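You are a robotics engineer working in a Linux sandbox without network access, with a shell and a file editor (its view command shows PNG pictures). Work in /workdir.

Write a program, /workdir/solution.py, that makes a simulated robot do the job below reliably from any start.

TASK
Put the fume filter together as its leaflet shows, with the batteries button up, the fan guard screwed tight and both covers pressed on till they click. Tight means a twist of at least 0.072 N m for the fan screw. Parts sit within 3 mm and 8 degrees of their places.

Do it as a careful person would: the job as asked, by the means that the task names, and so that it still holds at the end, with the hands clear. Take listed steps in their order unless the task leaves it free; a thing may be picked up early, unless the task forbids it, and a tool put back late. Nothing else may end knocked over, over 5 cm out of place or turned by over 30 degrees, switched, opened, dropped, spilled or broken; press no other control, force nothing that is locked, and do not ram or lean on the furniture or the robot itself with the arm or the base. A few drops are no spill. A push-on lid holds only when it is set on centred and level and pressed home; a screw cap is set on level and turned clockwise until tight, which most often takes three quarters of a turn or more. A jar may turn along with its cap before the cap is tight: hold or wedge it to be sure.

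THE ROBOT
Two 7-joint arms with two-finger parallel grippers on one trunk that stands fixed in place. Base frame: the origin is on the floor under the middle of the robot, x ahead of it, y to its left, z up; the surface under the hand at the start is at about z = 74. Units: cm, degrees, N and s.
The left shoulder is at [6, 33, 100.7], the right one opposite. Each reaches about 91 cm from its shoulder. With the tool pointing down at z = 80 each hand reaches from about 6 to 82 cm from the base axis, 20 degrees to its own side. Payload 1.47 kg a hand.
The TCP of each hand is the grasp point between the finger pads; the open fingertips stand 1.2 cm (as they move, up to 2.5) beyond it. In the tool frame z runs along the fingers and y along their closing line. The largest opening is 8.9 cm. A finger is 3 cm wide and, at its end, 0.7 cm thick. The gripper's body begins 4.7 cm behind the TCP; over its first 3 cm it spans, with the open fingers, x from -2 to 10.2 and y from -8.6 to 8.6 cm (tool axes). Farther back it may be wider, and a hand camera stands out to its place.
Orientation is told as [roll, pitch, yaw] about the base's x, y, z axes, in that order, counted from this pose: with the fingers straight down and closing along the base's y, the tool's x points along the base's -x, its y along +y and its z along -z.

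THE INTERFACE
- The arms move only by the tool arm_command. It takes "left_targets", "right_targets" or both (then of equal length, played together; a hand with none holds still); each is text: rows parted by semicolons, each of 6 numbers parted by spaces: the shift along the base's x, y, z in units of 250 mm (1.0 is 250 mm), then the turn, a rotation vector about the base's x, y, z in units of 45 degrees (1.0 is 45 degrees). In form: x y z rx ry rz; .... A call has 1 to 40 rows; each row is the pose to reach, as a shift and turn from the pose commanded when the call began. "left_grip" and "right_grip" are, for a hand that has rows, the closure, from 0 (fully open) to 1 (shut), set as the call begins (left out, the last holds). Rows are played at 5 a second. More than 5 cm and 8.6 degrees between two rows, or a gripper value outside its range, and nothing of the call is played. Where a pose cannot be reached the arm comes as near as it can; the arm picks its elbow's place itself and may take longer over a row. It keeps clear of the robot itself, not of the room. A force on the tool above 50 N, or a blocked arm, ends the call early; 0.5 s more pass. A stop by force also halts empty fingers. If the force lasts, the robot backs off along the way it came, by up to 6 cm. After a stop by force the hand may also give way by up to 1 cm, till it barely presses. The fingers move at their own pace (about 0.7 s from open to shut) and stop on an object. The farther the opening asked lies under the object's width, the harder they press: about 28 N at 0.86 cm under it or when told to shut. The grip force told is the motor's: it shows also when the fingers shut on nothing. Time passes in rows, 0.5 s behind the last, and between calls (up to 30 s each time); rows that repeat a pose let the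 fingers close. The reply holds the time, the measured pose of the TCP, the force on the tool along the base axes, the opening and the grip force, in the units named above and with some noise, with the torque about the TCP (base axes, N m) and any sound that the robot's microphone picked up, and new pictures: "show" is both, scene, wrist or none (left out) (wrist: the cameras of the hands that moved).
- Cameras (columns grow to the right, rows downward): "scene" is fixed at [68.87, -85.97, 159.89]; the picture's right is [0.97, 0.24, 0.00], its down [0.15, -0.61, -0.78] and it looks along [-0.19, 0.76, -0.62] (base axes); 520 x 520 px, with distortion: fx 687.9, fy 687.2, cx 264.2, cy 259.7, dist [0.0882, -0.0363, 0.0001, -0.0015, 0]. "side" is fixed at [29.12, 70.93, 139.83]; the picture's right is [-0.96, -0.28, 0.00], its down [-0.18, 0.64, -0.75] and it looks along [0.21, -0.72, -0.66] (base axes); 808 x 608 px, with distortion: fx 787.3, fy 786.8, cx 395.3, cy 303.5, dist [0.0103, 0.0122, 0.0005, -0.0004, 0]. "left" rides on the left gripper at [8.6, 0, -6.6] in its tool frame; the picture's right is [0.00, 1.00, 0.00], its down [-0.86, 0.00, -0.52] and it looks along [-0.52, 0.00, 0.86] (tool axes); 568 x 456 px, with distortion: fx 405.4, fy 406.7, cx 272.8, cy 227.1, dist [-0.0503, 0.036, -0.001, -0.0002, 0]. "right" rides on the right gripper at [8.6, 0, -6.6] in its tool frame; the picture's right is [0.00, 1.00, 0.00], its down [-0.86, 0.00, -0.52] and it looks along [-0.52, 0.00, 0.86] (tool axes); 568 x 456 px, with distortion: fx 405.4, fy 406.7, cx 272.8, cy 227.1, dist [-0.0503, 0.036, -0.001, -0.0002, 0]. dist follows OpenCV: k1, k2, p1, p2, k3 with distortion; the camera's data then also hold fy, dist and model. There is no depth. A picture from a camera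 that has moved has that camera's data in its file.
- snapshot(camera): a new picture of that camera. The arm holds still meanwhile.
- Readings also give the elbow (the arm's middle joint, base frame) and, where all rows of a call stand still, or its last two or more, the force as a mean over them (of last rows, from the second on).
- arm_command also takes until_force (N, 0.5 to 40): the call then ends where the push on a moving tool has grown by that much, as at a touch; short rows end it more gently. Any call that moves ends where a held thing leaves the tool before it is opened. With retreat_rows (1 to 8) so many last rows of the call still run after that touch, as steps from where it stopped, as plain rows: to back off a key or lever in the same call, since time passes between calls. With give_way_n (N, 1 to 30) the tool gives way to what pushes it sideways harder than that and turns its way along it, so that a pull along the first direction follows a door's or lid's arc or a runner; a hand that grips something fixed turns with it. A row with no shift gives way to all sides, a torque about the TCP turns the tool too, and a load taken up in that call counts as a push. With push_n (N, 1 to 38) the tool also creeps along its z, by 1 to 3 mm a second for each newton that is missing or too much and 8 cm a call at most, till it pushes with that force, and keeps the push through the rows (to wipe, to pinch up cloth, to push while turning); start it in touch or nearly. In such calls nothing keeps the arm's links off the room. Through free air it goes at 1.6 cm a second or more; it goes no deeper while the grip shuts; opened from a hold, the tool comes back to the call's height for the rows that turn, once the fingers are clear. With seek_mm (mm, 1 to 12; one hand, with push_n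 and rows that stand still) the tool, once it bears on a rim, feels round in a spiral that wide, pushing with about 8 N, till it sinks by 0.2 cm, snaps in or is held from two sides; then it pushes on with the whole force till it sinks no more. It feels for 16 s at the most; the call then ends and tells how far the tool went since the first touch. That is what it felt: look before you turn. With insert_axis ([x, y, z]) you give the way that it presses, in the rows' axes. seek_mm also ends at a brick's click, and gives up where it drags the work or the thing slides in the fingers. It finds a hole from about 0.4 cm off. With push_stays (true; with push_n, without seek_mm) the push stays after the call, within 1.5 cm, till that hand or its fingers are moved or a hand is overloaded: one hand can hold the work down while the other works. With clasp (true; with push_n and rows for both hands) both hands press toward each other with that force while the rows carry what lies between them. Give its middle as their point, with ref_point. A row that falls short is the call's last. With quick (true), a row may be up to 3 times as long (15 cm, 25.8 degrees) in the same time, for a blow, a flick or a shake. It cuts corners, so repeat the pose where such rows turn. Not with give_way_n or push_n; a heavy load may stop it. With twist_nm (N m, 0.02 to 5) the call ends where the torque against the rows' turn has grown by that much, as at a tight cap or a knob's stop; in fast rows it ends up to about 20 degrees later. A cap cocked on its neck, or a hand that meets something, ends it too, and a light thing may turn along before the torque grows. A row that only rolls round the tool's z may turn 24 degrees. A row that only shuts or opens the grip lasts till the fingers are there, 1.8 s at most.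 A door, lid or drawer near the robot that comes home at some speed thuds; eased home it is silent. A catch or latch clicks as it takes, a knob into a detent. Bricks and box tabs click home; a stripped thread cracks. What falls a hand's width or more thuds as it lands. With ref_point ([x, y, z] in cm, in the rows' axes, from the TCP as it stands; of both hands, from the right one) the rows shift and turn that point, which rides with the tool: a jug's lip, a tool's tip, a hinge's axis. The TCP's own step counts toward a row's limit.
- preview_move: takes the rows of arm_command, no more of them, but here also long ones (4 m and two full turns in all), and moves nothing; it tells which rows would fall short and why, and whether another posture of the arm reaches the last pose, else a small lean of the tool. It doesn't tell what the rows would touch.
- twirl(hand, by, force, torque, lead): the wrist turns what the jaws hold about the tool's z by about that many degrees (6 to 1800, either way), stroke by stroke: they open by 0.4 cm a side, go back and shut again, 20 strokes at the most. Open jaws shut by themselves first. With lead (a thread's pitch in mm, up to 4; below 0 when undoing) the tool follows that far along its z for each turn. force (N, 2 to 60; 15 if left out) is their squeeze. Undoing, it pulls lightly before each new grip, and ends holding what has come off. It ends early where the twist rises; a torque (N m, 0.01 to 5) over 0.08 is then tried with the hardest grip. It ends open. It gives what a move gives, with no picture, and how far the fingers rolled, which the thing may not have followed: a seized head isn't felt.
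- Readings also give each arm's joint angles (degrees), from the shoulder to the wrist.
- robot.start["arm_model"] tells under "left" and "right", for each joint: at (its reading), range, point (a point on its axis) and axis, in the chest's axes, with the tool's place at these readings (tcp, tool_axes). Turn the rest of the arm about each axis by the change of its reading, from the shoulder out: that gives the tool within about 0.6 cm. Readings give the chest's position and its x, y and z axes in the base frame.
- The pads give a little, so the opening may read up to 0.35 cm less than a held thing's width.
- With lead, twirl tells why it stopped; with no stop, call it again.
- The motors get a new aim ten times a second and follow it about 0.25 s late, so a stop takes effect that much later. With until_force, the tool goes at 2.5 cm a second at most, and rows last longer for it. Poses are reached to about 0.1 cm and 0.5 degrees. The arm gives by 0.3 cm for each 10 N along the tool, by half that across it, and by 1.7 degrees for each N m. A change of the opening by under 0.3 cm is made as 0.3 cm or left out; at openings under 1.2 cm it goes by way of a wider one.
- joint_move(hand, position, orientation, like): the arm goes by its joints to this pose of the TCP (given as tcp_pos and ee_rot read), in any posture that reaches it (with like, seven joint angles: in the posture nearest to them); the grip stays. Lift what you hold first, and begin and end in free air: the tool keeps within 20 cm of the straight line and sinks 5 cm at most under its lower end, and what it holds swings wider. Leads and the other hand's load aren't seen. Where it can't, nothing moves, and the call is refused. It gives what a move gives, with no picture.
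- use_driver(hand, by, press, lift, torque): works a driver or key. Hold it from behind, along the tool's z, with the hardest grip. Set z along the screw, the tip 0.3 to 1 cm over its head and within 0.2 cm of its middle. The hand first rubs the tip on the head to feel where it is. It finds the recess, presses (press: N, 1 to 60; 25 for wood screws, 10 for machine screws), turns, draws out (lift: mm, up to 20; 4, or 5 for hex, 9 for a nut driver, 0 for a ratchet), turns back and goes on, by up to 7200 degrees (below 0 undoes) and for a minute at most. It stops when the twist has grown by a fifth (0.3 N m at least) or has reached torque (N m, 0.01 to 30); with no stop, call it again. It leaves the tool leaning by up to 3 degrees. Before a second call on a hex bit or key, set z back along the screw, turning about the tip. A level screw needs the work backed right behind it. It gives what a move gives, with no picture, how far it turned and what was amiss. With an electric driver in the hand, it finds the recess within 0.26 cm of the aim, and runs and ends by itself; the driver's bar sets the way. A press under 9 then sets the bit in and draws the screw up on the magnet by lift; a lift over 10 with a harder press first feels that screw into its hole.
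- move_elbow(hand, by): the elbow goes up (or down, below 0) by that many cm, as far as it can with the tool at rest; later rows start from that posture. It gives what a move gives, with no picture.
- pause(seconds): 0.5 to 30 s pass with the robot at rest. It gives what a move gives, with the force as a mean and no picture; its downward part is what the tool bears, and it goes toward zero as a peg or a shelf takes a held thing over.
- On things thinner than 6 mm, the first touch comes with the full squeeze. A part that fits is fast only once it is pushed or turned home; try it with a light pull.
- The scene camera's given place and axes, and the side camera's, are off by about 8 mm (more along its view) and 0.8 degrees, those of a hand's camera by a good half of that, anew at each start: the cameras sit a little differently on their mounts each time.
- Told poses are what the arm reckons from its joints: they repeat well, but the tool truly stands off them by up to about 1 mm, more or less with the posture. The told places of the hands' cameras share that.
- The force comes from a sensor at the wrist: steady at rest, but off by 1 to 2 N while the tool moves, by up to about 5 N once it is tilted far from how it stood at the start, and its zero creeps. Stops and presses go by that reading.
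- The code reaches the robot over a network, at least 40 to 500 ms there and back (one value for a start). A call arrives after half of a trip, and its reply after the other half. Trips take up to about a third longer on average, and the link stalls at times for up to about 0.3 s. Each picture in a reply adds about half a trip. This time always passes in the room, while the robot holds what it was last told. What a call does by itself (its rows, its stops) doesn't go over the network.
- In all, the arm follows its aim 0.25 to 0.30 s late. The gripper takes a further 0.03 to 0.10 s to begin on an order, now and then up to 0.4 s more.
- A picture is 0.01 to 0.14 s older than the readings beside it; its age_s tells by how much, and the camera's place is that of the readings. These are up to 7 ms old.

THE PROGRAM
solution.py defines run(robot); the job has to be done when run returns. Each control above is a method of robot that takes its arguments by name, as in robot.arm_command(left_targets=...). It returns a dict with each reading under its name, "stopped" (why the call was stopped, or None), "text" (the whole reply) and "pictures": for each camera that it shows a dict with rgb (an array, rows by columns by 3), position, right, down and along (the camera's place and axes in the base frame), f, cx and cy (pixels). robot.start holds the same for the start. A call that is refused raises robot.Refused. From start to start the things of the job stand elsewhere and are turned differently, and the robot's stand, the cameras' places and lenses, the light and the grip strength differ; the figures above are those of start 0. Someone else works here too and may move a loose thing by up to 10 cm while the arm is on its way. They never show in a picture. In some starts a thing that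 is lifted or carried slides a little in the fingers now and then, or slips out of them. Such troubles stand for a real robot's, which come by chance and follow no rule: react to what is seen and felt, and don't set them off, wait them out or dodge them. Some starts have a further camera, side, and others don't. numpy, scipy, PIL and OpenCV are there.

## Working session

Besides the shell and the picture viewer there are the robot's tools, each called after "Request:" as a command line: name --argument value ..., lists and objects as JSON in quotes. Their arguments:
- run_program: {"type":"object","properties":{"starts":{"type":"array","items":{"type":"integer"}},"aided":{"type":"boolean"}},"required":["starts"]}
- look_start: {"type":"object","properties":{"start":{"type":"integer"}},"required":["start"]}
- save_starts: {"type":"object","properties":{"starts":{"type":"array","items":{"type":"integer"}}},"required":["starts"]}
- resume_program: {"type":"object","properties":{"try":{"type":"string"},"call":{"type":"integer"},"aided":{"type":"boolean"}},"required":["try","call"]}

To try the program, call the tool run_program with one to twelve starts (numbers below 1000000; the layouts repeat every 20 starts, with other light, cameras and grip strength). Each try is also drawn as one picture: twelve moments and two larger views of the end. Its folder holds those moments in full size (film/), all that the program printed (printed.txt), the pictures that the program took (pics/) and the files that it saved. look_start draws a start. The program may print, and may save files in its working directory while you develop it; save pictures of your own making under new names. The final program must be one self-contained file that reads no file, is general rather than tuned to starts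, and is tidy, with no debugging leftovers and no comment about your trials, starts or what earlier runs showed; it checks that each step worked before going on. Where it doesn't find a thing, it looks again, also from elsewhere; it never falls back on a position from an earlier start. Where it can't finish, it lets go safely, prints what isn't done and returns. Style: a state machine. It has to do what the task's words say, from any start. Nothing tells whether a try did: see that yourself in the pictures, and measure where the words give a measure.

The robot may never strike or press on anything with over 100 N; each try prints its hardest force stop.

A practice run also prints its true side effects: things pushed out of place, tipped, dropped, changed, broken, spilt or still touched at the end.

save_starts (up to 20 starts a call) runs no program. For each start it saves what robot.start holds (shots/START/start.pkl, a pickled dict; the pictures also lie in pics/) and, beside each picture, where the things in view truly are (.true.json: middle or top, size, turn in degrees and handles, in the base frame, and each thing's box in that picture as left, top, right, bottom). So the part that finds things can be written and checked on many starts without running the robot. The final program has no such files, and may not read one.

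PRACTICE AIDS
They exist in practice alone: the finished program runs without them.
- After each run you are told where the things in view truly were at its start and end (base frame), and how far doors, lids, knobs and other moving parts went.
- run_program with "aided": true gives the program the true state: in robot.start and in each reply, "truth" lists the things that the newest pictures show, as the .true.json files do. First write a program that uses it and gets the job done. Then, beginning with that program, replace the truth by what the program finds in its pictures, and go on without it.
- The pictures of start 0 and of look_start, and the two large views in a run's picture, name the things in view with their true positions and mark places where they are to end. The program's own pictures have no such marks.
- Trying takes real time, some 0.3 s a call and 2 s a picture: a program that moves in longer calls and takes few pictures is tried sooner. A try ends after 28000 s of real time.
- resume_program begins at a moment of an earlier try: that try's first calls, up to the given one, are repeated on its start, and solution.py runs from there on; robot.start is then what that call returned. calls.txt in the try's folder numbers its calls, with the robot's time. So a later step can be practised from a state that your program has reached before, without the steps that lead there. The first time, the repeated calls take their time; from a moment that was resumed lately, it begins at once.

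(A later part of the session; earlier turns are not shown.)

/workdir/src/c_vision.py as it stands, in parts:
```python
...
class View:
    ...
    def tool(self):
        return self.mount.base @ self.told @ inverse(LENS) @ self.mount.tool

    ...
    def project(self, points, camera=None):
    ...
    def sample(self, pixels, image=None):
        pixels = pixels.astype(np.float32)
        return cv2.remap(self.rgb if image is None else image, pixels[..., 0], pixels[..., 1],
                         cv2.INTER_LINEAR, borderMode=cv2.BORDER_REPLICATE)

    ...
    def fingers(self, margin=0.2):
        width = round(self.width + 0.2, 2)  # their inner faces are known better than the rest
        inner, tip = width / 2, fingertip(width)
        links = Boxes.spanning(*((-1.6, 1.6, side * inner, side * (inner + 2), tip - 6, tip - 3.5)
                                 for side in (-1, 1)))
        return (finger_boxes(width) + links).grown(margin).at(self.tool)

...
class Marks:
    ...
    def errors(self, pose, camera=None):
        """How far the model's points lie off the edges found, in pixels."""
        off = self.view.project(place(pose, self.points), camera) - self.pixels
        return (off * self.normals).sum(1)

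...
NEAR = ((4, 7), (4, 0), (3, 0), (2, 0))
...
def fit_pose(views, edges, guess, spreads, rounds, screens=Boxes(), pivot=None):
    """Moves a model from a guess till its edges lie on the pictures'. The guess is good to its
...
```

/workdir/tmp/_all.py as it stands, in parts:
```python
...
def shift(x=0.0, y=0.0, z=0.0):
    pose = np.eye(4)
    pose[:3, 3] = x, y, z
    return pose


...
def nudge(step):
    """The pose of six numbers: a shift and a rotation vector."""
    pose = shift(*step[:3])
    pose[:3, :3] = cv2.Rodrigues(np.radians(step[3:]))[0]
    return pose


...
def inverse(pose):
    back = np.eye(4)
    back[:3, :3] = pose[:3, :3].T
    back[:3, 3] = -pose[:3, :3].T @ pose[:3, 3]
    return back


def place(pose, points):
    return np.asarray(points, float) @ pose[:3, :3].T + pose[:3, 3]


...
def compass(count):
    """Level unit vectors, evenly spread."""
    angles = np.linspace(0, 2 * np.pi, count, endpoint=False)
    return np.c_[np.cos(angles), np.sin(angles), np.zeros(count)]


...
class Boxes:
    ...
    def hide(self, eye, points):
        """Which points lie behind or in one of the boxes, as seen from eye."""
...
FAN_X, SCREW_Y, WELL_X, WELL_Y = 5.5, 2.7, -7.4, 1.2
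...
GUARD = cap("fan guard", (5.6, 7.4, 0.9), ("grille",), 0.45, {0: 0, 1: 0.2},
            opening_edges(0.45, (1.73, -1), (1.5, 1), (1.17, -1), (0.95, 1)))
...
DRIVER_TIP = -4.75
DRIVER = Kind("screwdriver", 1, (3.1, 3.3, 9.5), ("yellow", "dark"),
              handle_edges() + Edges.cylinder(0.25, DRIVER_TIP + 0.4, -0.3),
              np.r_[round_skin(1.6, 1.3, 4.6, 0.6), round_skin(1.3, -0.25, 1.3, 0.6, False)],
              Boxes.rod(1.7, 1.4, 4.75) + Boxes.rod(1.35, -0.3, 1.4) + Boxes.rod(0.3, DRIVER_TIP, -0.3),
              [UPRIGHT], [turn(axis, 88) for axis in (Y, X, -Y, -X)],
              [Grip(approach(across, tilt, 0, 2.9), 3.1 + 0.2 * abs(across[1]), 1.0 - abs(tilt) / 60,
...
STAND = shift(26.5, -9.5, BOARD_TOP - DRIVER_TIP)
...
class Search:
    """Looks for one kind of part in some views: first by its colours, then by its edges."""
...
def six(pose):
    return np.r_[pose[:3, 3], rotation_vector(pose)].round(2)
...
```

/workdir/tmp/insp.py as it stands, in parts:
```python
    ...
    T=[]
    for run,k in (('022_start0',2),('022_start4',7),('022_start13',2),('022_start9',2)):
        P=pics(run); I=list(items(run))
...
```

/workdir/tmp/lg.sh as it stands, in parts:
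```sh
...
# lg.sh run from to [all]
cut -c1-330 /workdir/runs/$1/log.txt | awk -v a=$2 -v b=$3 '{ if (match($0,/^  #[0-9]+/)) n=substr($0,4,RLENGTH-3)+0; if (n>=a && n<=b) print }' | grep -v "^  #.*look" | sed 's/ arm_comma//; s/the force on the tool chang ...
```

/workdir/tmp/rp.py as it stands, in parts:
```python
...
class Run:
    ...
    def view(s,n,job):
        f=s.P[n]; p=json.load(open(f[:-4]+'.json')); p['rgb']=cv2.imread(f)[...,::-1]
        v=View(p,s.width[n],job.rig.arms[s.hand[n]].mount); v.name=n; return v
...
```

View /workdir/tmp/m.png

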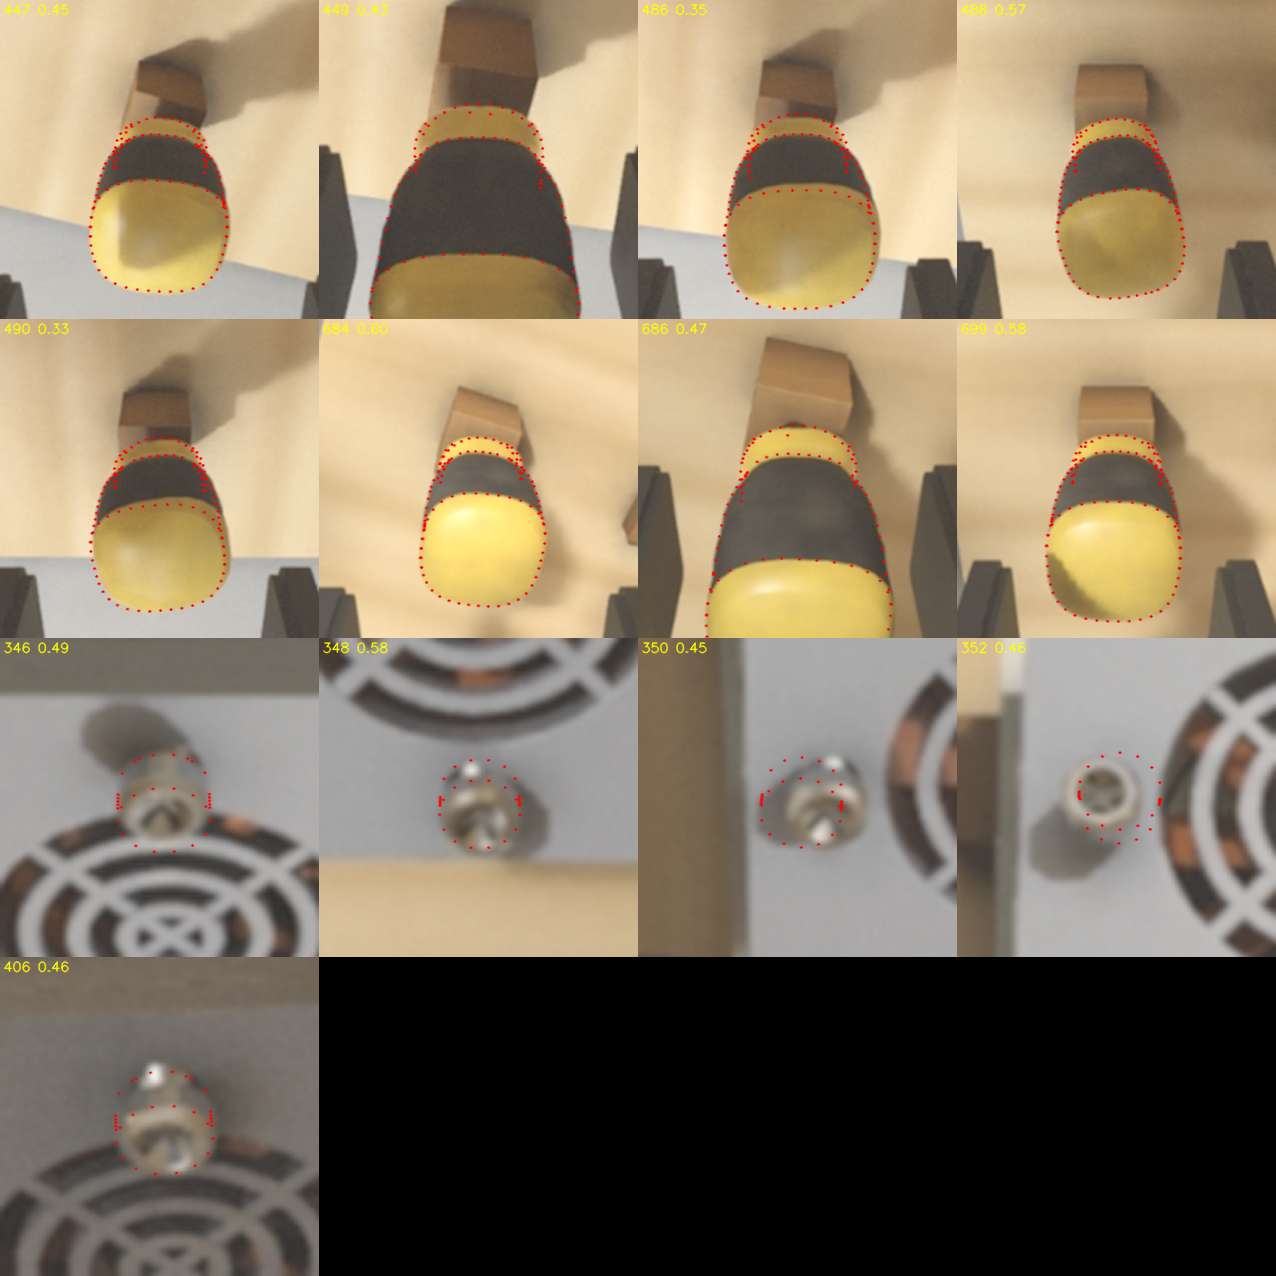

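```bash
cd /workdir/tmp && cat > t1.py <<'E'
from rp import *
R=Run('022_start9'); T=[]
for n in (447,449,486,488,490,684,686,699,454,691):
    job=R.job(n); v=R.view(n,job); d=[p for p in job.world.parts if p.kind is DRIVER][0]
    S=Search(job.world,DRIVER,[v],d)
    if n in (454,691): fit=fit_pose([v],DRIVER.edges,v.tool@job.rig.hold,(0.1,0.1,0.1,1,1,1),NEAR,S.screens)
    else:
        tip=job.world.housing@STAND@shift(z=DRIVER_TIP)
        fit=max((fit_pose([v],DRIVER.edges,tip@nudge((0,0,0,a,b,12))@shift(z=-DRIVER_TIP),(0.05,0.05,0.03,2,2,10),NEAR+((2,0),),S.screens,tip) for a,b in ((0,0),(2,2),(-2,2),(2,-2),(-2,-2))),key=lambda f:f.share)
    m=fit.marks[0]; e=np.abs(m.errors(fit.pose)); z=m.points[:,2]
    print(n,six(inverse(job.world.housing)@fit.pose),round(fit.share,2),[(int(k.sum()),round(m.weights[k].mean(),2),round((e[k]<.9).mean(),2),round((e[k]<1.6).mean(),2)) for k in (z<-.28,(z>=-.28)&(z<.7),(z>.7)&(z<.85),(z>=.85)&(z<3.9),(z>3.9)&(z<4),z>=4) if k.any()].__repr__().replace('np.float64',''))
def darkness(v,hole):
    inner=np.concatenate([r*compass(12) for r in (0.08,0.2)]); outer=0.55*compass(24)
    g=lambda p: v.sample(v.project(hole+p)[None],v.soft)[0].mean(1)
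    return np.percentile(g(inner),85)/np.percentile(g(outer),60)
for n in (280,294,335,346,348,350,352,395,406,454,466):
    if n not in R.P: continue
    job=R.job(n); v=R.view(n,job); g=[p for p in job.world.parts if p.kind is GUARD][0]
    print(n,[(round(darkness(v,h),2),bool(v.fingers().hide(v.eye,h[None])[0])) for h in place(job.world.housing,[(FAN_X,s*SCREW_Y,1.73) for s in (1,-1)])])
E
OMP_NUM_THREADS=1 timeout 300 python3 t1.py
```

```text
447 [26.46 -9.54  1.17  0.1  -0.66  9.11] 0.52 [(28, np.float32(0.71), (0.36), (0.68)), (16, np.float32(0.62), (0.62), (0.75)), (32, np.float32(1.0), (0.75), (0.94)), (28, np.float32(0.86), (0.57), (0.61)), (16, np.float32(1.0), (0.38), (0.62))]
449 [26.46 -9.55  1.16  0.6  -0.32 12.82] 0.54 [(2, np.float32(0.04), (0.5), (1.0)), (27, np.float32(0.67), (0.37), (0.52)), (17, np.float32(0.71), (0.71), (0.82)), (26, np.float32(0.88), (0.54), (0.77)), (20, np.float32(0.78), (0.7), (0.8)), (20, np.float32(0.9), (0.7), (0.75))]
486 [26.27 -9.37  1.17 -1.72 -2.75 11.34] 0.53 [(28, np.float32(0.65), (0.43), (0.75)), (16, np.float32(0.62), (0.69), (0.69)), (29, np.float32(1.0), (0.76), (0.83)), (27, np.float32(0.78), (0.56), (0.59)), (16, np.float32(1.0), (0.44), (0.88))]
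488 [26.27 -9.39  1.16 -1.69 -2.37  9.84] 0.6 [(28, np.float32(0.76), (0.43), (0.71)), (16, np.float32(0.78), (0.69), (0.69)), (28, np.float32(1.0), (0.68), (1.0)), (28, np.float32(0.79), (0.61), (0.75)), (17, np.float32(1.0), (0.82), (1.0))]
490 [26.27 -9.35  1.16 -2.11 -2.91  8.53] 0.51 [(29, np.float32(0.66), (0.31), (0.69)), (17, np.float32(0.55), (0.53), (0.65)), (30, np.float32(1.0), (0.67), (0.87)), (29, np.float32(0.77), (0.59), (0.66)), (15, np.float32(1.0), (0.53), (1.0))]
684 [26.29 -9.38  1.15 -1.87 -2.49 11.3 ] 0.71 [(25, np.float32(0.8), (0.52), (0.64)), (13, np.float32(0.82), (0.77), (0.77)), (31, np.float32(1.0), (0.84), (0.97)), (26, np.float32(1.0), (0.69), (0.96)), (16, np.float32(1.0), (0.81), (0.88))]
686 [26.29 -9.38  1.15 -1.8  -2.23  9.44] 0.55 [(27, np.float32(0.74), (0.44), (0.63)), (17, np.float32(0.72), (0.76), (0.88)), (25, np.float32(1.0), (0.64), (0.92)), (20, np.float32(1.0), (0.8), (1.0)), (22, np.float32(0.76), (0.36), (0.55))]
699 [26.47 -9.55  1.14  0.43  0.04 -0.79] 0.61 [(27, np.float32(0.74), (0.37), (0.48)), (14, np.float32(0.64), (0.57), (0.64)), (29, np.float32(1.0), (0.55), (0.9)), (28, np.float32(0.86), (0.75), (0.86)), (16, np.float32(1.0), (0.94), (1.0))]
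454 [5.29 2.79 9.33 0.03 0.52 0.42] 0.67 [(29, np.float32(0.92), (0.79), (0.9)), (25, np.float32(0.58), (0.36), (0.6)), (17, np.float32(0.82), (0.76), (0.82)), (15, np.float32(0.94), (0.93), (1.0)), (12, np.float32(1.0), (1.0), (1.0)), (6, np.float32(0.67), (0.33), (0.33))]
691 [  26.52   -9.6     5.24   -0.51    0.28 -179.76] 0.56 [(28, np.float32(0.91), (0.25), (0.68)), (26, np.float32(0.85), (0.5), (0.69)), (17, np.float32(0.86), (0.82), (0.82)), (16, np.float32(0.95), (0.94), (1.0)), (13, np.float32(0.92), (0.85), (0.92)), (11, np.float32(0.75), (0.45), (0.82))]
280 [(np.float32(0.51), False), (np.float32(0.39), False)]
294 [(np.float32(0.46), False), (np.float32(0.68), False)]
335 [(np.float32(0.83), False), (np.float32(0.53), False)]
346 [(np.float32(0.97), False), (np.float32(0.63), False)]
348 [(np.float32(1.05), False), (np.float32(0.47), False)]
350 [(np.float32(1.03), False), (np.float32(0.64), False)]
352 [(np.float32(0.97), False), (np.float32(0.47), False)]
395 [(np.float32(0.77), False), (np.float32(0.68), False)]
406 [(np.float32(1.76), False), (np.float32(1.91), False)]
454 [(np.float32(1.43), False), (np.float32(1.63), False)]
466 [(np.float32(1.3), False), (np.float32(1.55), False)]
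```

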